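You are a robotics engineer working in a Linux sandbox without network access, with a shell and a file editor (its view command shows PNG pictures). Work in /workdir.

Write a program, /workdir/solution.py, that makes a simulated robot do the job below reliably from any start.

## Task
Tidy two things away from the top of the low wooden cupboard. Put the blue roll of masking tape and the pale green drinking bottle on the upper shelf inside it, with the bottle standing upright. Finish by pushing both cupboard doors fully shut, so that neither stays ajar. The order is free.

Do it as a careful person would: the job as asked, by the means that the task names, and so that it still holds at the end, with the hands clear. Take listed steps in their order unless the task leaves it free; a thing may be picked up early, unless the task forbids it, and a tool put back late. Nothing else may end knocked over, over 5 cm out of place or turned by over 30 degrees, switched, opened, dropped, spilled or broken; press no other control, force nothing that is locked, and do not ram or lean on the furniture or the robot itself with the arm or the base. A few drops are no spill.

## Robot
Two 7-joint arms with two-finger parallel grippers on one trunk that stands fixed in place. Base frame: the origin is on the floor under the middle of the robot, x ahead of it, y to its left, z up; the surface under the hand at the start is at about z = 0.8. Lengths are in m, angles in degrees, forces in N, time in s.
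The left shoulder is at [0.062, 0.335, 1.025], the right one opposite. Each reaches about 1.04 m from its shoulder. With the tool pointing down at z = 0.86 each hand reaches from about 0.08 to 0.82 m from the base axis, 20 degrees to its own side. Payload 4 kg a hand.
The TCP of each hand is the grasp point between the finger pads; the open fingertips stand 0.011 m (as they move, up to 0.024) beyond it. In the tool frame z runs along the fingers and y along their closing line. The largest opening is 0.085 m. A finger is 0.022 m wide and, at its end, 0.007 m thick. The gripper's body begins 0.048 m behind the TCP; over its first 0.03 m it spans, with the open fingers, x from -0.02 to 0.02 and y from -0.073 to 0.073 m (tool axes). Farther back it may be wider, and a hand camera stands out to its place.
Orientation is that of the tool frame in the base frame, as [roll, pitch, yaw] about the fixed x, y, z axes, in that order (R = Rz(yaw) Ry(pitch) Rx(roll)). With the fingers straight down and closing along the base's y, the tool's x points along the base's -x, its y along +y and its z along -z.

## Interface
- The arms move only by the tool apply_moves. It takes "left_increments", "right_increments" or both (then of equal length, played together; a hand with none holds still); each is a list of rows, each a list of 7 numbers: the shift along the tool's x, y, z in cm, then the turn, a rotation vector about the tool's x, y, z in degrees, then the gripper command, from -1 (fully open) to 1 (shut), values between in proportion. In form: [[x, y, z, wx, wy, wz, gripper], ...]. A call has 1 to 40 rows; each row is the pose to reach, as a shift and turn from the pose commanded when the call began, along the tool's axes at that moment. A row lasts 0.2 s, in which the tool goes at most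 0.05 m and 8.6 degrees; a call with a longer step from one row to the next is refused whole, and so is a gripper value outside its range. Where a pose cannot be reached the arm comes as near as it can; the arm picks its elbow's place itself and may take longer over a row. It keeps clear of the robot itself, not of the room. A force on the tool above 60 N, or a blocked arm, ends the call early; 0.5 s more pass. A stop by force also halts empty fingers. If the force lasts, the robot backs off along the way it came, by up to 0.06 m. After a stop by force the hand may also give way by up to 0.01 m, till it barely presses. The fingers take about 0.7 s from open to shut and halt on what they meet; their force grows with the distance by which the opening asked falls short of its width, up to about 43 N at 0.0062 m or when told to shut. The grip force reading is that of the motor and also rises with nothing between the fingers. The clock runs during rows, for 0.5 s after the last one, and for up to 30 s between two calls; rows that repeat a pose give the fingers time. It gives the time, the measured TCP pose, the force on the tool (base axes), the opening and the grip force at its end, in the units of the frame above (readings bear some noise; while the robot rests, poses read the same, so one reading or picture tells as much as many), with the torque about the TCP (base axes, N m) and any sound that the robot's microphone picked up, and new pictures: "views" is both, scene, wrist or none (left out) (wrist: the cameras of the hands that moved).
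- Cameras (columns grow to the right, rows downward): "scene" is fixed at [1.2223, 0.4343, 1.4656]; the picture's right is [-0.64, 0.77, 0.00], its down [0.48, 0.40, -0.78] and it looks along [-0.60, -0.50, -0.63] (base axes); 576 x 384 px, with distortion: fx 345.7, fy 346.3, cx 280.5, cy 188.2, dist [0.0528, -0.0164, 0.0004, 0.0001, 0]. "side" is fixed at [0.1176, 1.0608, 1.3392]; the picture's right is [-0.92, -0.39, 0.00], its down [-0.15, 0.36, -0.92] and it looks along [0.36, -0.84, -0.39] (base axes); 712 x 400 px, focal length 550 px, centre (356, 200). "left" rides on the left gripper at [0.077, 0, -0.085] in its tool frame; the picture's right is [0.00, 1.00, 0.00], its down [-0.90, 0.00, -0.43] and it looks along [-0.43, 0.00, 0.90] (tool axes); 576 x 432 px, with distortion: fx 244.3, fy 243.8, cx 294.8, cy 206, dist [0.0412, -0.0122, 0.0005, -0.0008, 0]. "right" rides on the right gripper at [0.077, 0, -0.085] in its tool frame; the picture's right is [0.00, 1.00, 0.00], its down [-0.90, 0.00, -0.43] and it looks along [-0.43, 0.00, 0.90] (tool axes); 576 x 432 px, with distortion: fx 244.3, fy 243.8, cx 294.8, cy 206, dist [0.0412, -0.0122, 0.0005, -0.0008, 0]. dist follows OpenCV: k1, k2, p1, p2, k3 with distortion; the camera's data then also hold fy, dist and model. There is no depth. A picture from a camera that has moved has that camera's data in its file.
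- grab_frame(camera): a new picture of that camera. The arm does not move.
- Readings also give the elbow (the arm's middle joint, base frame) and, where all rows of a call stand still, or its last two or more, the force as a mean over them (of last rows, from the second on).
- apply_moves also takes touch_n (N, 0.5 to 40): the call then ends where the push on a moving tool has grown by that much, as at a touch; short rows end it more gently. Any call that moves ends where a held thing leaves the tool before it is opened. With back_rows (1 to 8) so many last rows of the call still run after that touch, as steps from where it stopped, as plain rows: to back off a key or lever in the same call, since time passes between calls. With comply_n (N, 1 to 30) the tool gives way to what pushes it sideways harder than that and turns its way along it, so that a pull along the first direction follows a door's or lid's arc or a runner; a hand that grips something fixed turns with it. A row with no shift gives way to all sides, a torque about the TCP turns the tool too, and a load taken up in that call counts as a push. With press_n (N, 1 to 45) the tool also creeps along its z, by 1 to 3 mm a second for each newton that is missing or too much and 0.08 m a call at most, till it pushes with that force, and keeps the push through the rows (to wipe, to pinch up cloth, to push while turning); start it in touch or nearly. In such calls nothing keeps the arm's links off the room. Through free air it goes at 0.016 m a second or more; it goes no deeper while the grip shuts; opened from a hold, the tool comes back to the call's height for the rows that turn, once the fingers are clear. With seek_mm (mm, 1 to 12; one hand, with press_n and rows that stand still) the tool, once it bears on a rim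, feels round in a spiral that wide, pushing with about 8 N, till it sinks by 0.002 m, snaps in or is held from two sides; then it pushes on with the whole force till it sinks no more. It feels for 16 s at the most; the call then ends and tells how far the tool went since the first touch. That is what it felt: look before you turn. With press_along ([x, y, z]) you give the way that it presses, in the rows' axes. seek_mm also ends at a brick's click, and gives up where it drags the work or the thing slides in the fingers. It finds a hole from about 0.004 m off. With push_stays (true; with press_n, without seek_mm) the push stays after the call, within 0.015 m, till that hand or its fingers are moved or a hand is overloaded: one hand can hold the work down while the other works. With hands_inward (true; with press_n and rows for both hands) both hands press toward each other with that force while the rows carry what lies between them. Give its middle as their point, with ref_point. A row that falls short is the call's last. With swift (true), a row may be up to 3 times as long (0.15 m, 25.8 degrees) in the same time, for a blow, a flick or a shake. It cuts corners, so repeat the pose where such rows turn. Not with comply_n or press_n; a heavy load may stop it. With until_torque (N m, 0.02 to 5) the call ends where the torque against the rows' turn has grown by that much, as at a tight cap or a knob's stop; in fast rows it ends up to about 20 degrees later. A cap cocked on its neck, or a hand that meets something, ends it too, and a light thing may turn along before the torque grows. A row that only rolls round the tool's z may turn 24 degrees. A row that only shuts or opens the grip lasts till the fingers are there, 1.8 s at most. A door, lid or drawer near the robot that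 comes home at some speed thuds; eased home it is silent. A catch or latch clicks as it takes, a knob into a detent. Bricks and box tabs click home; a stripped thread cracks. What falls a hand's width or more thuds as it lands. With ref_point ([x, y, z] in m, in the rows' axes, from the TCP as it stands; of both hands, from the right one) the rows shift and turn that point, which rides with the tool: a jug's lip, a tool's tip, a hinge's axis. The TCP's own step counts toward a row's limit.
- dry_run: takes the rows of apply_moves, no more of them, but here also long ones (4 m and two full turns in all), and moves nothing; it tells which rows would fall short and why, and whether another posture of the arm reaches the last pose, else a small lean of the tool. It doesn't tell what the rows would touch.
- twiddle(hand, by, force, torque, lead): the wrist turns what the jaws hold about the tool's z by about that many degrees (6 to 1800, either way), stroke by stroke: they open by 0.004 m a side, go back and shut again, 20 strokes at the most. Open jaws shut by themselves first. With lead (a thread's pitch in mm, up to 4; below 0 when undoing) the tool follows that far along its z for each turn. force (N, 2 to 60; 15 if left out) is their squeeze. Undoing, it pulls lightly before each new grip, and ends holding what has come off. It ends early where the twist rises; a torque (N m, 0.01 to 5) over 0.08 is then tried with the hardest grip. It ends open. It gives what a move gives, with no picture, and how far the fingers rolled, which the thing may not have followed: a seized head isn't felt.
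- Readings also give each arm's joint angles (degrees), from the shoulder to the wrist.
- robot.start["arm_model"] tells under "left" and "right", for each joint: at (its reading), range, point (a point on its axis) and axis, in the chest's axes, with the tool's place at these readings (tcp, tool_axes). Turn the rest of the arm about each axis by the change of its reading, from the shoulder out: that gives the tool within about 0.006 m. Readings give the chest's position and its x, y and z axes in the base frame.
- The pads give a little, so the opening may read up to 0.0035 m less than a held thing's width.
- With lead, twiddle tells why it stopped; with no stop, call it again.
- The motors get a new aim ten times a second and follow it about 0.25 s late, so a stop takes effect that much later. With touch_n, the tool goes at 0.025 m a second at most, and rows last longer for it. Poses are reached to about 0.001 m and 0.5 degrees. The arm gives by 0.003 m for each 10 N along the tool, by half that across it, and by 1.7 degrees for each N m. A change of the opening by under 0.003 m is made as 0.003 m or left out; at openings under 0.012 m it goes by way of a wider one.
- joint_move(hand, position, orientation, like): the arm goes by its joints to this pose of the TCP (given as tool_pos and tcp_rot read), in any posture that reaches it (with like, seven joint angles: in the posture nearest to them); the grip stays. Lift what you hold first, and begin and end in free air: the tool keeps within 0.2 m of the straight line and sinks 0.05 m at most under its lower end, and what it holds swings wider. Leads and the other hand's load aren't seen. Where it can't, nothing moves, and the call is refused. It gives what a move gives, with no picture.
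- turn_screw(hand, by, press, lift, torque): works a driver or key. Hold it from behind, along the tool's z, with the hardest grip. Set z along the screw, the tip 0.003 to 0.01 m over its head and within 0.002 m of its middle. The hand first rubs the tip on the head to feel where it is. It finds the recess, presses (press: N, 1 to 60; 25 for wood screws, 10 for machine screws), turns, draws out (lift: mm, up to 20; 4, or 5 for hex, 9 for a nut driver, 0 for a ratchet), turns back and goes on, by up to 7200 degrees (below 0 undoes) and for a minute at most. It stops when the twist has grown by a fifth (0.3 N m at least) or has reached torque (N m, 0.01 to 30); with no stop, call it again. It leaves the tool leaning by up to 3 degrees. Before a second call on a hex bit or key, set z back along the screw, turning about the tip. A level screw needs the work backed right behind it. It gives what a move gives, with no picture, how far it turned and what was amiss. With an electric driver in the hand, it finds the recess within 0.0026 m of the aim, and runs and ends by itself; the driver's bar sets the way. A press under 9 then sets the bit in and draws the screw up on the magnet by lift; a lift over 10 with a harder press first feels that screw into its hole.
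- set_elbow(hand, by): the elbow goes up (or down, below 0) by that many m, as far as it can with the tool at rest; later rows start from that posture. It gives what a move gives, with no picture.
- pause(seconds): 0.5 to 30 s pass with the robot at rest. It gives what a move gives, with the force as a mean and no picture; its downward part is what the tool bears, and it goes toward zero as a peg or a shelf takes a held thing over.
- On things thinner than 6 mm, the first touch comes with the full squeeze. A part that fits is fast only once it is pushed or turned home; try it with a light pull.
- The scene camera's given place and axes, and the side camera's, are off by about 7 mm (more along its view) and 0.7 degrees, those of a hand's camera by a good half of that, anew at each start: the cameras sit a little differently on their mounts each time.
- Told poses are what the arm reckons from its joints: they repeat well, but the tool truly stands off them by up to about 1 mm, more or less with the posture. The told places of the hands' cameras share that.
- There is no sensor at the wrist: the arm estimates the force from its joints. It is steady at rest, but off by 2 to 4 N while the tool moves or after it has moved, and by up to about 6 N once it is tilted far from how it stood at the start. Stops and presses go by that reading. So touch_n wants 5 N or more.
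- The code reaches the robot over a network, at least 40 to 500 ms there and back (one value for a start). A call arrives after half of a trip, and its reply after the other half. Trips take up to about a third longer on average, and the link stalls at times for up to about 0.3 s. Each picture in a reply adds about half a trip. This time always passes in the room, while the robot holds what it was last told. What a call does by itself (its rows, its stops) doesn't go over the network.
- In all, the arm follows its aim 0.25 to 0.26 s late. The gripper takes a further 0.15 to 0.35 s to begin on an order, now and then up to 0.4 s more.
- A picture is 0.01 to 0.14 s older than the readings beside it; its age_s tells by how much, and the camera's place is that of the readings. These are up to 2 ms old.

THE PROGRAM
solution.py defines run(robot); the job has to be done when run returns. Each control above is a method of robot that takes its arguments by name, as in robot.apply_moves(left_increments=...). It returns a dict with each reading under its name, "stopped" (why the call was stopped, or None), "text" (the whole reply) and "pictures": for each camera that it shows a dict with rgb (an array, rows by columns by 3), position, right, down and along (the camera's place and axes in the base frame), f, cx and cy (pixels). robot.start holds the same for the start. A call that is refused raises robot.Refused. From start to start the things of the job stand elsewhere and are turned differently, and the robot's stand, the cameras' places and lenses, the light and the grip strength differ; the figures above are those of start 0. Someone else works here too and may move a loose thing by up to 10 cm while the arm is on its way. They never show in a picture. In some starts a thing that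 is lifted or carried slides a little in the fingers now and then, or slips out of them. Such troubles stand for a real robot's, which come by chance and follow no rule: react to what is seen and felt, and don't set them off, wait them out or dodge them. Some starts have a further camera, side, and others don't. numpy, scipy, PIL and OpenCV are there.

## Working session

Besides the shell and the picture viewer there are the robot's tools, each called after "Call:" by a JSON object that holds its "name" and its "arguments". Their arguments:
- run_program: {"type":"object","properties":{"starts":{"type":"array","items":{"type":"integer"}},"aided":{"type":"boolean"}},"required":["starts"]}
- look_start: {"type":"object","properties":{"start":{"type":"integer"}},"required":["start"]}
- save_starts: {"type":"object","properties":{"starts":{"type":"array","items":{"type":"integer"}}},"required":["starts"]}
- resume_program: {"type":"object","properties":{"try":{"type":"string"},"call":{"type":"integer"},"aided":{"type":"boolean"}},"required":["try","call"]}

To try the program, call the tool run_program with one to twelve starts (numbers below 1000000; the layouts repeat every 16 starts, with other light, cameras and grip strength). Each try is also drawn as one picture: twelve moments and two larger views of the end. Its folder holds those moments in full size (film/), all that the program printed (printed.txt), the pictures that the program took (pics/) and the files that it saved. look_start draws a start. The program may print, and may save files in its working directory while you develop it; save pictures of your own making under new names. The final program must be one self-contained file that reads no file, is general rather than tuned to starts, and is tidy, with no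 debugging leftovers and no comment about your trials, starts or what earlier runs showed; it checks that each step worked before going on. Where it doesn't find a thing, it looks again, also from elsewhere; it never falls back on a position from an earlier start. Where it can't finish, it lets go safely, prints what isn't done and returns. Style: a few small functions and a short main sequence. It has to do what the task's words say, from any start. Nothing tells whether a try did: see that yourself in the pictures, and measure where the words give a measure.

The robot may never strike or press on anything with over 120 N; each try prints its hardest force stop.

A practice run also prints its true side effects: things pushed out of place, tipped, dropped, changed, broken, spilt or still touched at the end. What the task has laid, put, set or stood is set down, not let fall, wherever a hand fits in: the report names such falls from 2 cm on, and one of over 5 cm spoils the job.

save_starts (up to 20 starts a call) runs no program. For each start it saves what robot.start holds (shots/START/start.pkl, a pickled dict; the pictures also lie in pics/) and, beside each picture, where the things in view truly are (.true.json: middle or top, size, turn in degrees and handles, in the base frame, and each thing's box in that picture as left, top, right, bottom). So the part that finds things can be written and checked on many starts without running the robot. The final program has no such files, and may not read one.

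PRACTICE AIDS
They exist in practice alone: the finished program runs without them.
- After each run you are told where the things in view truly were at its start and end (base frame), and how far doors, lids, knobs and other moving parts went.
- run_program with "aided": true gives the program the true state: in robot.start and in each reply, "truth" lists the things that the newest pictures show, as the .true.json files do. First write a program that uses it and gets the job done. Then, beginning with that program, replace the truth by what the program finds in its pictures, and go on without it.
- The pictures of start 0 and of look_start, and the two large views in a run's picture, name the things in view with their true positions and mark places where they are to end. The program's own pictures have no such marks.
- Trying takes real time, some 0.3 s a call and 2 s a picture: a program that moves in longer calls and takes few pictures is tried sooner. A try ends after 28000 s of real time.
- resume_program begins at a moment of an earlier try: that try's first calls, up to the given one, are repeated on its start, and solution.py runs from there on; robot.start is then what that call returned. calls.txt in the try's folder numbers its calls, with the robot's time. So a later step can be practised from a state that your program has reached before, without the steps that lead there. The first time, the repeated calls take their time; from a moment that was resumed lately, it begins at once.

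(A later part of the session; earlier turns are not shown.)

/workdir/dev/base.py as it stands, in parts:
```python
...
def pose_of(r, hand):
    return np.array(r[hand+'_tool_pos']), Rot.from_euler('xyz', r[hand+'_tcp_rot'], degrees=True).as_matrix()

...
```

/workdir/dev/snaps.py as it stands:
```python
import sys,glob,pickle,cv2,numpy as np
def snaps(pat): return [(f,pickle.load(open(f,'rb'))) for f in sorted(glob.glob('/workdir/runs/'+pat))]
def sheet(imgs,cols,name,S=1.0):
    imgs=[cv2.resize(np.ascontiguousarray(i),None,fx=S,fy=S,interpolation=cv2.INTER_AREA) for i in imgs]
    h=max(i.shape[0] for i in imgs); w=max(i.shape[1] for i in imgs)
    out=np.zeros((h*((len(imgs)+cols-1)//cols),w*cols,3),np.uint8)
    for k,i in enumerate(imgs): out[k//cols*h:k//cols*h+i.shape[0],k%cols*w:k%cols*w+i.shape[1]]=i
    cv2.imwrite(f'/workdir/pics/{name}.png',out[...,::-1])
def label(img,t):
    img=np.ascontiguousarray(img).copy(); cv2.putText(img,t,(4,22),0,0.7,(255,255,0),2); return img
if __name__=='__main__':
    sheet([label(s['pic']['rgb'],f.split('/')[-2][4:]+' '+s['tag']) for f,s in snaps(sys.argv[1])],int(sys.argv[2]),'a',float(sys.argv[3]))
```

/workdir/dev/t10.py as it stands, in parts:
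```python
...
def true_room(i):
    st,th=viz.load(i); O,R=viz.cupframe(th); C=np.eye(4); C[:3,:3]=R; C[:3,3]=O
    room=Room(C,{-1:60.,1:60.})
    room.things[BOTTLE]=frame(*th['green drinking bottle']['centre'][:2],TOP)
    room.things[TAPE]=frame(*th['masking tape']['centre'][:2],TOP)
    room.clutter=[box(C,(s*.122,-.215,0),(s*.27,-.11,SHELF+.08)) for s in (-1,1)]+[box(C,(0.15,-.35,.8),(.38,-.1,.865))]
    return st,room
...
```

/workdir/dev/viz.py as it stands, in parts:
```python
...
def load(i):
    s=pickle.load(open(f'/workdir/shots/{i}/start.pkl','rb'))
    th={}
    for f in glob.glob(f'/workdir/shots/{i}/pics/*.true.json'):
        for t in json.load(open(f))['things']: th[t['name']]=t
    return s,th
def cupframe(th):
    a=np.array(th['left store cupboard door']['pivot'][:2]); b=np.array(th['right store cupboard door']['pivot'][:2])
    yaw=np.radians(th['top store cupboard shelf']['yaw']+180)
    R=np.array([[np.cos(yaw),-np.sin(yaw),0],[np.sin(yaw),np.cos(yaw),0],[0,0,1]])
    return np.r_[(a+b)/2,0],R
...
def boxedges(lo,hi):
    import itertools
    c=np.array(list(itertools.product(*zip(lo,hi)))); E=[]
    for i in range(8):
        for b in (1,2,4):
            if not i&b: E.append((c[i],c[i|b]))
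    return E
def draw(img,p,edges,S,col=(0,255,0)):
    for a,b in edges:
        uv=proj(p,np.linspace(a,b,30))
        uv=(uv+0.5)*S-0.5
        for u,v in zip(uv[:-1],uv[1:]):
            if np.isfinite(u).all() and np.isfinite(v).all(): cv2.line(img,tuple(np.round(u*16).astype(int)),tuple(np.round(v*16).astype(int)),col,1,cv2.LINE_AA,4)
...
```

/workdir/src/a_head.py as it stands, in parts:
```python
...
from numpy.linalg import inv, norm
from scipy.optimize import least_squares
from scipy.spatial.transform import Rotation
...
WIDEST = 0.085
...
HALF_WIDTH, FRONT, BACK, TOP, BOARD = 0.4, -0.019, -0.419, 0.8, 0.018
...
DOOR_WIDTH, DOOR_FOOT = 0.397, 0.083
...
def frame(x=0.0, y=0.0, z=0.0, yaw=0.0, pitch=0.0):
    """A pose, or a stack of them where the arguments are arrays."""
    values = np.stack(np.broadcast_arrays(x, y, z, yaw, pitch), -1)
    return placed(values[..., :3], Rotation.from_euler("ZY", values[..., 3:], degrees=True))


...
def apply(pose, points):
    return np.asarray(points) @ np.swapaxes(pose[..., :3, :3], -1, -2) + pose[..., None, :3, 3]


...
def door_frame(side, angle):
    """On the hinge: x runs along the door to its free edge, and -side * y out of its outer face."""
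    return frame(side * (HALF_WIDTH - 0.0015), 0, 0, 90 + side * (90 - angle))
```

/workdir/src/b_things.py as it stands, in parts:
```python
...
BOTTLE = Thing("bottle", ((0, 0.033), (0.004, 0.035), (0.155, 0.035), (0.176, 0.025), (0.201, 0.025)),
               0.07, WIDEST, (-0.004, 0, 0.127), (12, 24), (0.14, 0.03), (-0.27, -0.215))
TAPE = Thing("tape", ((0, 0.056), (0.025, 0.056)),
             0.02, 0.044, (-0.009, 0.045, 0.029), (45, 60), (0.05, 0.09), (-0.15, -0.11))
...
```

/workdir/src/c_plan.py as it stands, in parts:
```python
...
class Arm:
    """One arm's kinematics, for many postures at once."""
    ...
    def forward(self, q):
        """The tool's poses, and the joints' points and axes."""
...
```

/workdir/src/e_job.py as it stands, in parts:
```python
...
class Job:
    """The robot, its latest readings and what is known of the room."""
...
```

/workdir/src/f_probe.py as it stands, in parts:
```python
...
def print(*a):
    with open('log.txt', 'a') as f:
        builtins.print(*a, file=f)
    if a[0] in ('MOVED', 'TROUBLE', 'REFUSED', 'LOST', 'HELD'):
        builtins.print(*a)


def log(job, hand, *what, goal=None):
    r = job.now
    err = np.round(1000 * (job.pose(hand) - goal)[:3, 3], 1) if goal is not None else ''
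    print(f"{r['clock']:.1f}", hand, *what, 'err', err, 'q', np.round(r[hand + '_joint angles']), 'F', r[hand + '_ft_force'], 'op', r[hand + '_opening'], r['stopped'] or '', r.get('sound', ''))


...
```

```bash
cd /workdir; for s in 7 9 10 12 11; do echo == $s; grep -v snap runs/013_start$s/log.txt | grep -v 'right jm' | head -14 | cut -c1-175 | sed 's/ F \[.*//' ; done
```

```text
== 7
plan left 0.04 [ 85. -88.  55. 117.  56.  51.  13.] {'x': -0.048, 'y': 0.29, 'z': 1.2}
3.5 left rows 2 {} err [ 0.1 -0.2  0. ] q [  -5.   17.   34.   84.  -10.   82. -141.]
16.9 left jm [  17.    2.   38.   85.    0.   68. -116.] err [-0.3 -0.3 -0.2] q [  14.    2.   34.   85.    1.   68. -117.]
19.2 left jm [ 39. -12.  42.  85.  10.  55. -91.] err [ 0.4 -0.  -0.5] q [ 37. -12.  40.  85.   9.  54. -91.]
21.7 left jm [ 71. -35.  51.  97.  14.  43. -61.] err [-0.  -0.6  0. ] q [ 72. -36.  51.  97.  15.  44. -62.]
24.8 left jm [ 78. -62.  53. 107.  36.  47. -25.] err [-0.1 -0.2  0.2] q [ 77. -60.  55. 107.  32.  46. -21.]
28.5 left jm [ 85. -88.  55. 117.  56.  51.  13.] err [0.  0.  0.1] q [ 78. -76.  68. 117.  36.  38.  32.]
TROUBLE the left arm did not get to its posture
== 9
plan left 0.04 [ 82. -88.  55. 117.  59.  51.  10.] {'x': -0.082, 'y': 0.26, 'z': 1.2}
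3.2 left rows 2 {} err [0. 0. 0.] q [   3.   13.   34.   90.   -8.   78. -148.]
14.4 left jm [  13.    3.   32.   77.    9.   70. -119.] err [-0.3 -0.1 -0.3] q [   8.    3.   27.   77.    9.   70. -119.]
16.9 left jm [ 23.  -7.  30.  63.  25.  61. -89.] err [ 0.3 -0.6  0.1] q [ 20.  -7.  28.  63.  25.  60. -89.]
19.4 left jm [ 50. -24.  37.  84.  37.  49. -65.] err [ 0.   0.2 -0.1] q [ 46. -23.  36.  84.  34.  48. -63.]
22.1 left jm [ 80. -41.  47. 105.  49.  39. -42.] err [ 0.1 -0.8 -0.6] q [ 81. -42.  46. 106.  51.  39. -44.]
24.7 left jm [ 82. -65.  50. 111.  55.  45. -17.] err [0.  0.2 0.1] q [ 79. -63.  53. 112.  51.  42. -13.]
27.6 left jm [ 82. -88.  55. 117.  59.  51.  10.] err [ 0.   0.3 -0.1] q [ 77. -79.  65. 117.  45.  40.  24.]
TROUBLE the left arm did not get to its posture
== 10
plan left 0.04 [ 83. -89.  54. 117.  55.  53.  14.] {'x': -0.051, 'y': 0.307, 'z': 1.2}
3.5 left rows 2 {} err [ 0.2 -0.3  0. ] q [  -3.   16.   39.   77.  -10.   91. -139.]
19.3 left jm [   8.    4.   37.   66.    6.   78. -111.] err [-0.1  0.   0.7] q [   4.    5.   32.   66.    7.   79. -111.]
21.6 left jm [ 18.  -7.  35.  55.  22.  66. -82.] err [-0.3  0.3 -0.5] q [ 14.  -6.  32.  56.  21.  66. -82.]
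23.7 left jm [ 47. -24.  41.  78.  33.  54. -59.] err [ 0.7 -0.6 -0.7] q [ 45. -22.  41.  77.  30.  53. -57.]
26.0 left jm [ 80. -41.  50. 100.  45.  42. -36.] err [-0.2  0.  -0.3] q [ 78. -39.  50. 100.  42.  40. -34.]
28.2 left jm [ 81. -64.  52. 108.  49.  46. -10.] err [-0.5  0.3  0.2] q [ 79. -63.  53. 108.  46.  45.  -7.]
31.2 left jm [ 83. -89.  54. 117.  55.  53.  14.] err [-0.   0.4 -0.1] q [ 75. -75.  68. 117.  32.  39.  36.]
TROUBLE the left arm did not get to its posture
== 12
plan left 0.04 [ 88. -91.  51. 117.  61.  56.   8.] {'x': -0.048, 'y': 0.288, 'z': 1.2}
3.2 left rows 2 {} err [0. 0. 0.] q [  -1.    4.   23.   88.   -2.   88. -156.]
10.7 left jm [  21.   -8.   27.   88.    7.   74. -130.] err [0.2 0.4 0.4] q [  16.   -7.   24.   87.    6.   74. -128.]
12.9 left jm [  43.  -20.   32.   88.   17.   59. -103.] err [ 0.4 -0.   0.3] q [  39.  -19.   31.   87.   14.   59. -101.]
15.4 left jm [ 75. -40.  45.  98.  21.  48. -70.] err [ 0.1 -0.4  0.3] q [ 73. -39.  45.  98.  18.  47. -68.]
18.9 left jm [ 80. -65.  48. 108.  40.  52. -30.] err [-0.1  0.  -0.4] q [ 73. -58.  55. 108.  23.  45. -14.]
22.0 left jm [ 88. -91.  51. 117.  61.  56.   8.] err [ 0.2 -0.2  0.1] q [ 78. -75.  68. 117.  37.  37.  31.]
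TROUBLE the left arm did not get to its posture
== 11
plan left 0.04 [  82.  -75.   77.  117. -140.  -29. -147.] {'x': -0.065, 'y': 0.26, 'z': 1.164}
3.8 left rows 2 {} err [ 0.1 -0.2  0. ] q [  30.   20.   65.   94.  -18.   78. -143.]
15.0 left jm [  65.  -14.   69.   58.  -49.   47. -147.] err [-0.4 -0.2  0.2] q [  65.  -14.   70.   58.  -51.   48. -146.]
REFUSED left [  65.  -14.   70.   58.  -51.   48. -146.] [  73.  -31.   68.   67.  -71.   30. -152.] it found no way there; nothing moved
REFUSED left [  65.  -14.   70.   58.  -51.   48. -146.] [  81.  -49.   67.   76.  -91.   11. -158.] it found no way there; nothing moved
REFUSED left [  65.  -14.   70.   58.  -51.   48. -146.] [  71.  -34.   73.   78.  -80.   22. -147.] it found no way there; nothing moved
19.0 left jm [  77.  -54.   75.   97. -110.   -3. -147.] err [-0.2  0.2  0.2] q [  76.  -53.   76.   97. -117.   -2. -141.]
21.3 left jm [  82.  -75.   77.  117. -140.  -29. -147.] err [-0.4 -0.3  0.4] q [  82.  -74.   77.  117. -141.  -28. -146.]
plan left 0.035 [  80.   26.   24.  113. -107.  -66.   47.] {'pitch': 18.375, 'side': 0.59, 'pick_yaw': -18.504, 'high_x': 0.16, 'high_y': 0.075, 'high_yaw': -30.81, 'low_x': 
38.3 left rows 2 {} err [0.  0.1 0. ] q [  82.  -74.   77.  117. -141.  -28. -146.]
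40.8 left jm [  84.  -53.   68.  103. -135.  -30. -115.] err [0.4 0.1 0.5] q [  84.  -54.   67.  102. -134.  -30. -115.]
43.1 left jm [  86.  -32.   58.   88. -130.  -31.  -84.] err [ 0.1 -0.1  0.1] q [  86.  -32.   58.   88. -130.  -31.  -83.]
45.4 left jm [  88.  -11.   49.   74. -124.  -32.  -52.] err [-0.6 -0.1  0.4] q [  91.  -12.   50.   73. -123.  -33.  -52.]
47.6 left jm [  81.  -15.   45.   90. -122.  -37.  -26.] err [0.  0.6 0.2] q [  80.  -15.   45.   90. -122.  -36.  -25.]
```

```bash
cd /workdir; cat > dev/t12.py <<'E'
import sys; sys.argv=sys.argv[:1]
exec(open('dev/t10.py').read())
st,room=true_room(11); arm=Arm(st,'left')
Q=np.radians([[65,-14,70,58,-51,48,-146],[73,-31,68,67,-71,30,-152],[81,-49,67,76,-91,11,-158],[71,-34,73,78,-80,22,-147],[77,-54,75,97,-110,-3,-147],[85,-88,55,117,56,51,13],[78,-76,68,117,36,38,32]])
P,pts,_=arm.forward(Q)
for p,x in zip(P,pts): print(p[:3,3],p[:3,2],x[3],x[5])
print(np.degrees(arm.limits))
E
python3 dev/t12.py; grep 'right jm' runs/013_start11/log.txt | head -5 | cut -c1-150; python3 dev/snaps.py '01[23]_*/snap_001*' 5 0.62
```

```text
[0.541 0.325 1.669] [ 0.857 -0.491  0.158] [0.028 0.421 1.435] [0.276 0.477 1.62 ]
[0.505 0.472 1.724] [ 0.756 -0.349  0.553] [0.007 0.535 1.389] [0.271 0.58  1.553]
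[0.552 0.645 1.627] [ 0.819 -0.05   0.571] [0.02  0.641 1.305] [0.299 0.66  1.45 ]
[0.555 0.553 1.626] [ 0.875 -0.167  0.455] [-0.006  0.551  1.377] [0.285 0.605 1.485]
[0.613 0.645 1.352] [ 0.996 -0.011  0.087] [-0.006  0.66   1.277] [0.305 0.648 1.325]
[0.493 0.435 1.099] [ 0.723 -0.6   -0.343] [0.031 0.749 1.045] [0.269 0.621 1.205]
[0.493 0.435 1.098] [ 0.718 -0.603 -0.346] [-0.016  0.73   1.132] [0.27  0.621 1.205]
[[-175. -126. -175.    2. -175. -117. -175.]
 [ 175.  126.  175.  145.  175.  117.  175.]]
6.7 right jm [  14.   -2.   14.   64.  -12.   88. -153.] err [ 0.2 -0.2 -0.1] q [  14.   -2.   14.   64.  -12.   88. -153.] F [-0.1, 0.0, 0.1] op 0.08
8.6 right jm [  16.   -1.    8.   58.   -6.   65. -151.] err [ 0.1  0.6 -0.3] q [  18.   -0.   10.   57.   -6.   65. -150.] F [-2.7, -0.7, 1.3] op 0.0
10.5 right jm [  18.    0.    1.   51.   -1.   42. -148.] err [-0.2 -0.1  0.1] q [  21.    0.    5.   51.   -1.   42. -148.] F [-1.5, -1.3, 5.2] op 0.
12.4 right jm [   0.    0.    0.   25.   -4.   45. -157.] err [ 1.  -0.3 -0.5] q [  12.    0.   13.   25.   -5.   46. -157.] F [-0.4, 1.2, 5.5] op 0.0
```

View /workdir/pics/a.png

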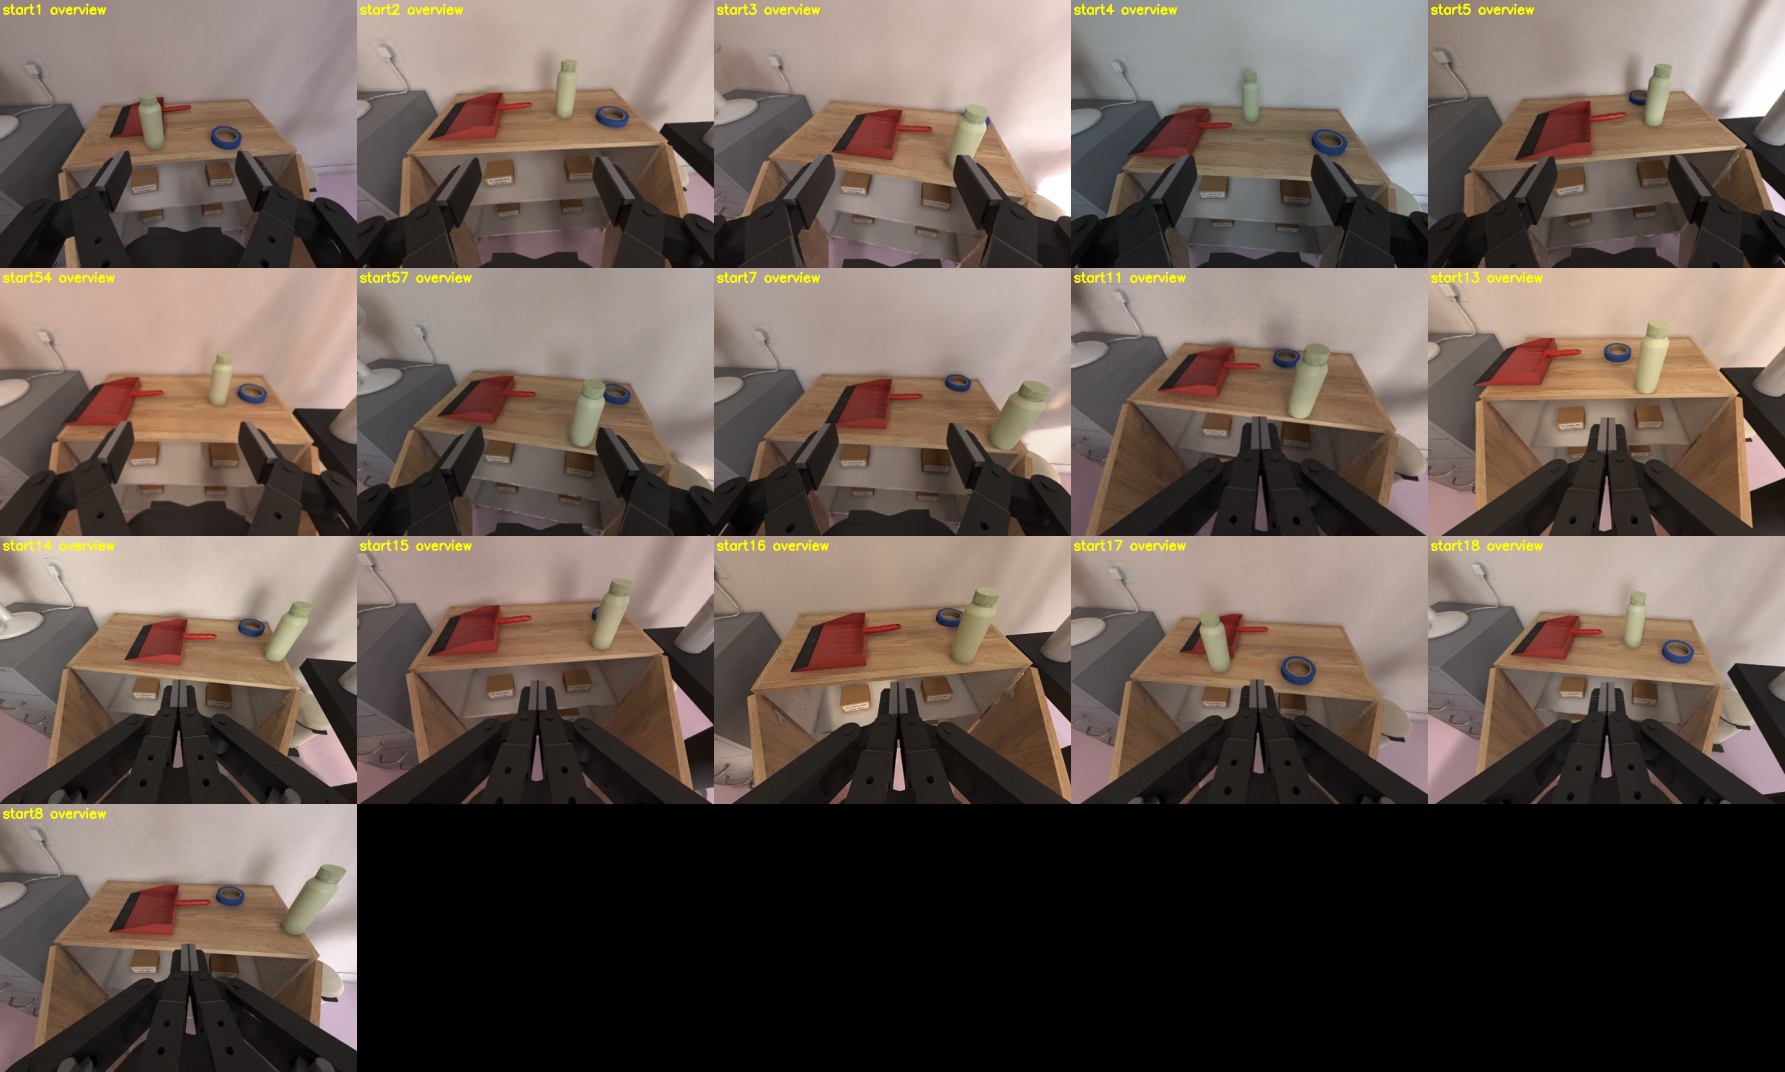

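```bash
cd /workdir; python3 - <<'E'
import sys; sys.path.insert(0,'dev'); import viz, numpy as np
for i in (11,0,1,2,3,4,5,6,7,8,9,10):
    st,_=viz.load(i); print(i,{k:np.round(p['position'],2).tolist() for k,p in st['pictures'].items() if k in('scene','side')})
E
cat > solution.py <<'E'
E
cat src/a_head.py src/b_things.py src/c_plan.py src/e_job.py > solution.py; cat >> solution.py <<'E'
def run(robot):
    job=Job(robot); arm=job.arms['left']
    def jm(q):
        pose=arm.forward(np.radians([q]))[0][0]
        try:
            job.now=robot.joint_move(hand='left',position=pose[:3,3].tolist(),orientation=Rotation.from_matrix(pose[:3,:3]).as_euler('xyz',degrees=True).tolist(),like=[float(v) for v in q])
            print('ok ',q,np.round(job.now['left_joint angles']).tolist())
        except robot.Refused as e:
            rows=inv(job.pose('left'))@pose
            r=robot.dry_run(left_increments=[[*(100*rows[:3,3]).tolist(),*Rotation.from_matrix(rows[:3,:3]).as_rotvec(degrees=True).tolist(),1]])
            print('REF',q,pose[:3,3].round(2),r['text'][-150:])
    jm([65,-14,70,58,-51,48,-146])
    a=np.array([65,-14,70,58,-51,48,-146]); b=np.array([73,-31,68,67,-71,30,-152])
    for t in (1,.25,.5,.75,1): jm((a+t*(b-a)).round().tolist())
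    jm([81,-49,67,76,-91,11,-158]); jm([71,-34,73,78,-80,22,-147])
E
```

```text
11 {'scene': [0.35, 1.48, 1.68], 'side': [-0.81, 1.45, 1.44]}
0 {'scene': [1.22, 0.43, 1.47], 'side': [0.12, 1.06, 1.34]}
1 {'scene': [0.62, 1.18, 1.44], 'side': [-0.18, 1.44, 1.22]}
2 {'scene': [1.46, 0.25, 1.38], 'side': [0.3, 0.78, 1.06]}
3 {'scene': [0.52, 1.32, 1.33], 'side': [-0.25, 1.43, 1.27]}
4 {'scene': [0.34, 1.5, 2.27], 'side': [-0.34, 0.96, 1.1]}
5 {'scene': [1.82, 0.67, 1.88], 'side': [0.86, 1.47, 1.46]}
6 {'scene': [1.39, 0.53, 1.8], 'side': [1.05, 0.77, 1.12]}
7 {'scene': [0.8, 1.19, 1.41], 'side': [-0.2, 1.44, 1.3]}
8 {'scene': [0.87, 1.19, 1.37], 'side': [-0.09, 1.07, 1.07]}
9 {'scene': [-0.33, 0.98, 1.71], 'side': [-0.2, 1.46, 1.26]}
10 {'scene': [-0.11, 1.88, 1.56], 'side': [0.58, 1.31, 1.27]}
```

Call:
{"name": "resume_program", "arguments": {"try": "013_start11", "call": 6, "aided": true}}

```text
start 11: the program ran to its end; ended at 23 s after 9 calls; force stops 0; side effects: none; picture: runs/014_start11/film.png
truly, at the start (base frame, m): masking tape middle [0.879, 0.027, 0.812], turned -38.0 degrees; top store cupboard shelf top [0.88, 0.181, 0.449], turned -135.0 degrees; green drinking bottle middle [0.66, 0.191, 0.899], turned 46.0 degrees; left store cupboard door middle [0.814, 0.659, 0.441], turned to 60.0 degrees (shut 0.0, open 108.0); right store cupboard door middle [0.402, 0.247, 0.441], turned to 60.0 degrees (shut 0.0, open 108.0); bottle cap middle [0.66, 0.191, 0.99], turned 46.0 degrees
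truly, at the end (base frame, m): masking tape middle [0.879, 0.027, 0.812], turned -38.0 degrees; top store cupboard shelf top [0.88, 0.181, 0.449], turned -135.0 degrees; green drinking bottle middle [0.66, 0.191, 0.899], turned 46.0 degrees; left store cupboard door middle [0.814, 0.659, 0.441], turned to 60.0 degrees (shut 0.0, open 108.0); right store cupboard door middle [0.402, 0.247, 0.441], turned to 60.0 degrees (shut 0.0, open 108.0)
truly, parts that move: left store cupboard door turns from 0 (shut) to 108 (open) degrees: 60 at the start, 60 to 60 on the way, 60 at the end; right store cupboard door turns from 0 (shut) to 108 (open) degrees: 60 at the start, 60 to 60 on the way, 60 at the end
ok  [65, -14, 70, 58, -51, 48, -146] [65.0, -14.0, 70.0, 58.0, -51.0, 48.0, -146.0]
REF [73, -31, 68, 67, -71, 30, -152] [0.51 0.47 1.72] every row is in reach
ok  [67.0, -18.0, 70.0, 60.0, -56.0, 44.0, -148.0] [67.0, -18.0, 70.0, 60.0, -56.0, 44.0, -148.0]
ok  [69.0, -22.0, 69.0, 62.0, -61.0, 39.0, -149.0] [69.0, -22.0, 69.0, 62.0, -62.0, 39.0, -148.0]
ok  [71.0, -27.0, 68.0, 65.0, -66.0, 34.0, -150.0] [71.0, -27.0, 68.0, 65.0, -67.0, 34.0, -150.0]
ok  [73, -31, 68, 67, -71, 30, -152] [73.0, -30.0, 69.0, 67.0, -72.0, 31.0, -152.0]
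ok  [81, -49, 67, 76, -91, 11, -158] [80.0, -48.0, 69.0, 76.0, -93.0, 13.0, -158.0]
ok  [71, -34, 73, 78, -80, 22, -147] [71.0, -34.0, 73.0, 78.0, -80.0, 22.0, -147.0]
```

```bash
cd /workdir; cat > src/d_see.py <<'E'

# ---------------------------------------------------------------- seeing

# Hues, as weights on the logarithms of red, green and blue; their steps don't change with the light.
WOODEN, GREEN, BLUE, RED = (0.5, 0.5, -1), (-1, 2, -1), (-0.3, 0, 0.3), (1, -1, 0)
FULL_STEP = 0.15


class View:
    """A picture and its camera."""

    def __init__(self, picture):
        self.logs = np.log(cv2.GaussianBlur(np.float32(picture["rgb"]), (0, 0), 0.8) + 8)
        self.eye = np.array(picture["position"])
        self.axes = np.array([picture["right"], picture["down"], picture["along"]])
        self.focal = np.array([picture["f"], picture.get("fy", picture["f"])])
        self.centre = np.array([picture["cx"], picture["cy"]])
        self.dist = picture.get("dist", np.zeros(5))

    def pixels(self, points):
        x, y, z = self.axes @ (points - self.eye).T
        x, y = np.where(np.hypot(x, y) < 1.8 * z, [x / z, y / z], np.nan)
        (k1, k2, p1, p2, k3), r2 = self.dist, x * x + y * y
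        bulge = 1 + r2 * (k1 + r2 * (k2 + r2 * k3)) + 2 * (p1 * y + p2 * x)
        return np.column_stack([x * bulge + p2 * r2, y * bulge + p1 * r2]) * self.focal + self.centre

    def hue(self, weights, points):
        """The hue where the points show; nan for those outside the picture."""
        at = np.nan_to_num(self.pixels(points), nan=-9).T[::-1]
        return map_coordinates(self.logs @ np.float32(weights), at, order=1, cval=np.nan)


class Solid:
    """A body's edges, each with the normals of its two faces: a ring of points, scaled at some heights."""

    def __init__(self, hue, ring, outline):
        levels = [(outline[0][0], 0), *outline, (outline[-1][0], 0)]
        mean = np.mean(ring, 0)
        mesh = np.array([[(*(mean + (point - mean) * scale), z) for point in ring] for z, scale in levels])
        onward = np.roll(mesh, -1, 1)
        faces = np.cross(onward[1:] - mesh[:-1], mesh[1:] - onward[:-1])
        faces /= norm(faces, axis=2, keepdims=True)
        rims = [(mesh + onward)[1:-1] / 2, faces[:-1], faces[1:]]
        seams = [(mesh[:-1] + mesh[1:]) / 2, faces, np.roll(faces, 1, 1)]
        points, *normals = (np.vstack(pair).reshape(-1, 3) for pair in zip(rims, seams))
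        sharp = norm(normals[0] - normals[1], axis=1) > 0.01
        self.hue, self.points, self.normals = hue, points[sharp], np.array(normals)[:, sharp]

    def match(self, view, poses, reach):
        """For each pose, how much of the outline lies on a step in hue, from -1 to 1."""
        eyes = apply(inv(poses), [view.eye])[:, 0]
        facing = eyes @ self.normals.swapaxes(1, 2) - (self.normals * self.points).sum(2)[:, None]
        which, edge = np.nonzero(facing[0] * facing[1] < 0)
        out = (np.abs(facing[::-1, which, edge, None]) * self.normals[:, edge]).sum(0)
        out *= (np.maximum(reach, 2 * norm(eyes, axis=1) / view.focal[0])[which] / norm(out, axis=1))[:, None]
        ends = apply(poses[which], self.points[edge, None] + out[:, None] * [[-1], [1]])
        inner, outer = view.hue(self.hue, ends.reshape(-1, 3)).reshape(-1, 2).T
        steps = np.tanh(np.nan_to_num(inner - outer) / FULL_STEP)
        return np.bincount(which, steps, len(poses)) / np.maximum(np.bincount(which, minlength=len(poses)), 1)


def grid(*axes):
    return np.stack(np.meshgrid(*axes, indexing="ij"), -1).reshape(-1, len(axes))


def fit(views, solid, pose_of, ranges, step, finest=0.0004):
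    """The values, within ranges of (low, high, units per m), whose pose matches best, and that match."""
    units = np.array(ranges)[:, 2]
    values = grid(*(np.arange(low, high + step * unit, step * unit) for low, high, unit in ranges))
    while True:
        scores = np.hstack([sum(solid.match(view, pose_of(*part.T), step) for view in views)
                            for part in np.array_split(values, len(values) // 2000 + 1)])
        best = values[np.argsort(-scores)[:20]]
        if step < finest:
            return best[0], scores.max()
        step /= 2
        values = best[:, None] + step * units * grid(*[(-1, 0, 1)] * len(units))
        values = np.unique(values.reshape(-1, len(units)).round(6), axis=0)


def slab(corner, opposite, spacing):
    """A wooden board between two corners."""
    (x0, y0, z0), (x1, y1, z1) = np.sort([corner, opposite], 0)
    corners = np.array([(x0, y0), (x1, y0), (x1, y1), (x0, y1), (x0, y0)])
    ring = np.vstack([np.linspace(a, b, int(norm(b - a) / spacing) + 1, endpoint=False)
                      for a, b in zip(corners, corners[1:])])
    return Solid(WOODEN, ring, [(z0, 1), (z1, 1)])


def turned(hue, thing):
    """A round thing."""
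    heights, radii = np.transpose(thing.outline)
    heights, angles = np.union1d(heights, np.arange(0.02, thing.height - 0.05, 0.015)), np.radians(range(0, 360, 15))
    outline = list(zip(heights, np.interp(heights, *np.transpose(thing.outline))))
    return Solid(hue, np.column_stack([np.cos(angles), np.sin(angles)]), outline)


SOLIDS = {BOTTLE: turned(GREEN, BOTTLE), TAPE: turned(BLUE, TAPE)}
MIDDLE = (FRONT + BACK) / 2


def find_cupboard(views):
    """The cupboard's rough pose, wherever it stands before the robot; its front is on the robot's side."""
    top = slab((-HALF_WIDTH, BACK - MIDDLE, TOP - BOARD), (HALF_WIDTH, FRONT - MIDDLE, TOP), 0.06)
    (x, y, yaw), score = fit(views, top, lambda x, y, yaw: frame(x, y, 0, yaw),
                             [(0.3, 1.1, 1), (-0.8, 0.8, 1), (0, 175, 150)], 0.035, 0.003)
    poses = frame(x, y, 0, yaw + np.array([0, 180])) @ frame(y=-MIDDLE)
    return poses[np.argmax(inv(poses)[:, 1, 3])], score


def refine_cupboard(view, rough):
    top = slab((-HALF_WIDTH, BACK, TOP - BOARD), (HALF_WIDTH, FRONT, TOP), 0.015)
    shifted = lambda x, y, z, yaw: rough @ frame(x, y, z, yaw)
    (x, y, z, yaw), score = fit([view], top, shifted, [(-0.06, 0.06, 1), (-0.06, 0.06, 1), (0, 0, 1), (-8, 8, 150)], 0.012)
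    return shifted(x, y, 0, yaw), score, z


def door_angle(view, cupboard, side):
    door = slab((0, 0, DOOR_FOOT), (DOOR_WIDTH, side * BOARD, TOP - 0.002), 0.01)
    (angle,), score = fit([view], door, lambda angle: cupboard @ door_frame(side, angle), [(0, 110, 150)], 0.008)
    return angle, score


def find_thing(view, cupboard, thing, level, around=None):
    """Where the thing stands upright at this level, anywhere or near a place, and how well it matches."""
    ranges = [(-HALF_WIDTH, HALF_WIDTH, 1), (BACK, FRONT, 1)]
    (x, y), score = fit([view], SOLIDS[thing], lambda x, y: cupboard @ frame(x, y, level), ranges, 0.01)
    return cupboard @ frame(x, y, level), score
E
sed -i 's/^from scipy.optimize import least_squares/from scipy.ndimage import map_coordinates/' src/a_head.py
cat > dev/v1.py <<'E'
import sys,time; sys.path.insert(0,'dev')
exec(''.join(open(f'src/{f}.py').read() for f in ('a_head','b_things','c_plan','d_see')))
import viz
np.set_printoptions(precision=3, suppress=True, linewidth=200)
def trueC(th):
    O,R=viz.cupframe(th); C=np.eye(4); C[:3,:3]=R; C[:3,3]=O; return C
def perr(C,E):
    D=inv(C)@E; return f"{D[0,3]*1000:4.0f} {D[1,3]*1000:4.0f} {np.degrees(np.arctan2(D[1,0],D[0,0])):5.1f}"
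if __name__=='__main__':
  for i in range(int(sys.argv[1]),int(sys.argv[2])):
    st,th=viz.load(i); C=trueC(th); t0=time.time()
    E,s=find_cupboard([View(p) for k,p in st['pictures'].items()])
    E2,s2=find_cupboard([View(p) for k,p in st['pictures'].items() if k!='side'])
    print(i,perr(C,E),f'{s:.2f} |',perr(C,E2),f'{s2:.2f}',round(time.time()-t0,1),flush=True)
E
(python3 dev/v1.py 0 38 > /tmp/a.txt & python3 dev/v1.py 38 76 > /tmp/b.txt; wait); paste /tmp/a.txt /tmp/b.txt
```

```text
Still running in the background as job /tmp/bash_jobs.1000/e33c3c28658c (pid 3054).
```

```bash
cd /workdir; kill -- -$(cat /tmp/bash_jobs.1000/e33c3c28658c/pid) 2>/dev/null; cat > dev/v2.py <<'E'
import sys; A=sys.argv[1:]; sys.argv=sys.argv[:1]; __name__='x'
exec(open('dev/v1.py').read())
from snaps import *
rng=np.random.default_rng(1)
for f,s in snaps(A[0]):
    C=s['cupboard']; v=View(s['pic']); t0=time.time()
    E,sc,z=refine_cupboard(v,C@frame(*rng.uniform(-.04,.04,2),0,rng.uniform(-4,4)))
    out=[f.split('/')[-2],s['tag'],perr(C,E),f'z{z*1000:3.0f} {sc:.2f} |']
    for side in (-1,1): out.append('%5.1f %.2f'%door_angle(v,E,side))
    for th,n in ((BOTTLE,'green drinking bottle'),(TAPE,'masking tape')):
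        P,sc=find_thing(v,E,th,TOP)
        if n in s['truth']: out.append(f"| {((inv(C)@P)[:2,3]-(inv(C)@np.r_[s['truth'][n]['centre'],1])[:2])*1000//1} {sc:.2f}")
    print(*out,round(time.time()-t0,1))
E
export OMP_NUM_THREADS=1; python3 dev/v2.py '01[23]_*/snap_001*'
```

```text
012_start1 overview    3  -13  -0.3 z -2 0.80 |  56.9 0.31  58.6 0.20 | [ 2. -6.] 0.89 | [ 1. -6.] 0.97 2.2
012_start2 overview    3    3   1.2 z  4 0.84 |  61.5 0.45  59.3 0.35 | [ 1. -5.] 0.76 | [-3. -8.] 0.94 1.9
012_start3 overview   12   16  -2.7 z  4 0.68 |  38.8 0.04  61.8 0.36 | [0. 2.] 0.69 | [268.  42.] 0.25 1.8
012_start4 overview   -9   -7   0.6 z  0 0.70 |  37.4 0.16  71.0 0.25 | [ 2. -8.] 0.83 | [-6. -8.] 0.97 1.5
012_start5 overview   -4   -4   0.6 z  5 0.80 |  62.1 0.35  57.3 0.21 | [-6. -7.] 0.80 | [ -5. -17.] 0.46 1.3
012_start54 overview   -8  -22   0.2 z -8 0.69 |  67.3 0.17  63.1 0.17 | [-6. -4.] 0.74 | [-7. -4.] 0.93 2.3
012_start57 overview   -2   -7   0.5 z -3 0.73 |  -1.2 0.15  66.9 0.35 | [-1.  6.] 0.75 | [-7.  7.] 0.80 2.1
012_start7 overview    9  -19   0.6 z -9 0.67 |   8.3 0.17  67.5 0.25 | [ 7. -2.] 0.85 | [ 9. -3.] 0.83 1.8
013_start11 overview  -11    5  -0.5 z -5 0.71 |  62.4 0.24  59.4 0.44 | [-8.  8.] 0.79 | [-9.  5.] 0.84 2.3
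013_start13 overview    5    5   0.4 z -1 0.83 |  60.1 0.50  61.9 0.38 | [2. 8.] 0.73 | [1. 7.] 0.93 2.1
013_start14 overview    3  -18  -0.1 z-10 0.78 |  63.5 0.28  61.8 0.42 | [ 5. -2.] 0.86 | [ 3. -5.] 0.89 1.7
013_start15 overview    2   -7   0.6 z  1 0.81 |  58.5 0.49  59.1 0.35 | [ 0. -7.] 0.81 | [  2. -14.] 0.30 1.6
013_start16 overview    3   -5   0.5 z  6 0.81 |  59.6 0.41  61.4 0.35 | [-2. -6.] 0.84 | [  1. -17.] 0.88 1.4
013_start17 overview   -1  -13  -0.2 z -5 0.70 |  58.7 0.23  62.4 0.42 | [ 1. -3.] 0.87 | [ 0. -1.] 0.97 1.9
013_start18 overview    9  -12   0.3 z -9 0.87 |  60.0 0.35  60.2 0.49 | [7. 2.] 0.76 | [8. 0.] 0.97 1.6
013_start8 overview  -15  -20   0.9 z -0 0.79 |  58.6 0.27  65.4 0.37 | [-10. -10.] 0.87 | [ -9. -15.] 0.94 1.6
```

```bash
cd /workdir; cat > dev/v3.py <<'E'
import sys; A=sys.argv[1:]; sys.argv=sys.argv[:1]; __name__='x'
exec(open('dev/v1.py').read())
from snaps import *
import glob
for d in sorted(glob.glob('runs/'+A[0])):
  for th,n in ((BOTTLE,'green drinking bottle'),(TAPE,'masking tape')):
    out=[d[5:],th.name]
    for tag in ('above','ready','near','grasp'):
        L=snaps(f'{d[5:]}/snap_*_{th.name}_{tag}.pkl')
        if not L: continue
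        s=L[-1][1]; v=View(s['pic'])
        P,sc=find_thing(v,s['cupboard'],th,TOP)
        e=(P[:2,3]-s['truth'][n]['centre'][:2])*1000
        y=s['tool'][:2,1]; out.append(f"| {e@[-y[1],y[0]]:5.1f} {e@y:5.1f} {sc:.2f}")
    if len(out)>2: print(*out,s['hand'])
E
export OMP_NUM_THREADS=1; python3 dev/v3.py '01[23]_*'
```

```text
012_start1 bottle |   6.3  -1.7 0.83 |   5.2  -1.2 0.81 |   5.6  -1.0 0.82 |   4.5  -0.4 0.66 left
012_start1 tape |   3.0  -2.4 0.89 |   2.4  -2.0 0.86 |   2.3  -1.7 0.81 |   1.6  -2.4 0.50 left
012_start2 bottle |   0.0  -3.7 0.76 |   1.2  -3.3 0.75 |   2.0  -3.7 0.74 |   1.9  -3.4 0.63 right
012_start2 tape |  -0.6  -4.4 0.97 |  -1.0  -4.6 0.89 |  -0.4  -4.7 0.88 |   0.2  -4.9 0.74 right
012_start3 bottle |  -2.6  -2.9 0.71 |  -3.4  -2.0 0.62 |  -5.6  -2.0 0.57 |  -8.2  -1.9 0.43 left
012_start3 tape |   0.1  -2.5 0.93 |   0.1  -0.5 0.59 |   1.4  -3.6 0.47 |   4.7   1.2 0.35 left
012_start4 bottle |  -0.7   0.7 0.75 |  -0.9   0.5 0.59 |  -2.9   0.5 0.53 |  -5.5   2.3 0.40 left
012_start4 tape |   1.8  -2.0 0.85 |   1.7  -2.2 0.70 |   1.9   1.5 0.50 |   4.1  -6.4 0.41 left
012_start5 bottle |   4.7  -0.4 0.76 |   5.6  -1.2 0.72 |   5.4  -1.5 0.65 |   8.2  -5.9 0.45 right
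012_start5 tape |   5.1   0.1 0.95 |   3.6  -1.2 0.89 |   3.6  -1.2 0.85 |   3.3  -1.3 0.77 right
012_start54 bottle |   9.3   3.8 0.74 |   8.3   3.9 0.74 |   8.6   3.1 0.75 |   7.9   3.2 0.64 right
012_start54 tape |   5.0   4.6 0.89 |   4.7   4.8 0.84 |   4.9   5.1 0.74 |   3.4   8.2 0.46 right
012_start57 bottle |  -5.6  -0.0 0.73 |  -4.0   0.3 0.74 |  -5.1  -0.7 0.74 |  -4.4  -0.5 0.66 left
012_start57 tape |  -3.1   0.7 0.96 |  -2.9   1.0 0.85 |  -2.9   1.0 0.74 |  -0.9  -0.8 0.46 left
012_start7 bottle |  -1.0  -6.6 0.80 |  -0.7  -5.7 0.79 |  -0.5  -5.4 0.75 |  -0.3  -3.6 0.69 left
013_start11 bottle |  -6.8   3.2 0.80 |  -5.0   2.9 0.76 |  -2.9   3.2 0.72 |  -4.6   2.1 0.68 left
013_start11 tape |  -4.7   4.9 0.95 |  -3.8   4.3 0.86 |  -4.1   4.5 0.75 |  -1.8   6.9 0.45 left
013_start13 bottle |   7.5   0.7 0.72 |   6.8   0.8 0.71 |   5.0   0.5 0.63 |   2.8   1.1 0.42 right
013_start13 tape |   3.4   0.8 0.96 |   2.9   1.7 0.80 |   2.5   0.8 0.51 |   0.3   3.4 0.41 right
013_start14 bottle |  -1.5  -3.4 0.81 |  -0.7  -2.7 0.68 |  -3.9  -2.1 0.62 |  -6.3  -0.1 0.44 right
013_start14 tape |   0.1  -2.6 0.87 |  -1.2  -1.0 0.79 |  -1.0  -3.0 0.52 |   1.3   1.6 0.45 right
013_start15 bottle |  -0.3   2.3 0.76 |  -1.3   1.4 0.76 |  -1.8   1.8 0.75 |  -2.1   1.7 0.60 right
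013_start15 tape |  -2.0   2.3 0.97 |  -2.0   2.3 0.88 |  -2.6   2.0 0.86 |  -2.6   1.6 0.71 right
013_start16 bottle |   0.1  -1.3 0.74 |  -0.4  -1.2 0.76 |  -0.8  -1.1 0.76 |  -0.5  -0.9 0.58 right
013_start16 tape |  -0.2  -1.1 0.85 |  -0.6  -1.4 0.86 |  -0.2  -1.1 0.85 |  -1.5  -1.0 0.77 right
013_start17 bottle |   1.6  -0.7 0.87 |   1.9  -0.7 0.85 |   1.4  -0.1 0.82 |   2.9   0.5 0.68 left
013_start17 tape |   2.5  -0.2 0.93 |   0.8   0.5 0.88 |   1.3   0.9 0.89 |   1.5   0.6 0.77 left
013_start18 bottle |   6.1   4.0 0.78 |   5.7   4.3 0.78 |   5.6   4.9 0.77 |   4.6   5.0 0.65 right
013_start18 tape |   4.8   3.8 0.97 |   3.8   3.6 0.89 |   3.8   3.9 0.88 |   3.8   3.6 0.66 right
013_start8 bottle |   7.0   6.4 0.81 |   6.4   4.9 0.79 |   5.8   4.5 0.78 |   6.5   4.4 0.58 left
013_start8 tape |   5.8   3.6 0.84 |   5.7   3.9 0.85 |   4.8   3.4 0.85 |   4.2   3.4 0.81 left
```

```bash
cd /workdir; cat > dev/v4.py <<'E'
import sys; A=sys.argv[1:]; sys.argv=sys.argv[:1]; __name__='x'
exec(open('dev/v1.py').read())
from snaps import *
imgs=[]
for pat in ('013_start16/snap_*bottle_grasp*','013_start16/snap_*tape_near*','013_start16/snap_001*','012_start3/snap_*bottle_grasp*'):
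    s=snaps(pat)[-1][1]; p=s['pic']; S=1.7; img=viz.up(p,S); o=s['opening']; T=s['tool']
    print(o,(inv(T)@np.r_[p['position'],1]).round(4),(T[:3,:3].T@p['along']).round(3),p['f'],p['cx'],p['cy'])
    tip=0.024-0.013*(o/WIDEST)**2
    for sd in (-1,1):
        viz.draw(img,p,[tuple(apply(T,[a,b])) for a,b in viz.boxedges((-.011,sd*o/2,tip-.038),(.011,sd*(o/2+.007),tip))],S)
    if 'bottle' in pat:
        P=s['things']['bottle']; ang=np.radians(np.arange(0,361,15))
        for z,r in BOTTLE.outline:
            ring=apply(P,np.c_[r*np.cos(ang),r*np.sin(ang),z+0*ang]); viz.draw(img,p,list(zip(ring[:-1],ring[1:])),S,(0,255,255))
    imgs.append(img)
sheet(imgs,2,'a')
E
python3 dev/v4.py
```

```text
0.0852 [ 0.078 -0.001 -0.085  1.   ] [-0.429 -0.001  0.903] 244.3 294.8 206.0
0.044 [ 0.077 -0.001 -0.085  1.   ] [-0.431 -0.001  0.903] 244.3 294.8 206.0
0.0 [ 0.076 -0.    -0.084  1.   ] [-0.43  -0.     0.903] 244.3 294.8 206.0
0.0852 [ 0.076 -0.    -0.085  1.   ] [-0.431  0.001  0.902] 244.3 294.8 206.0
```

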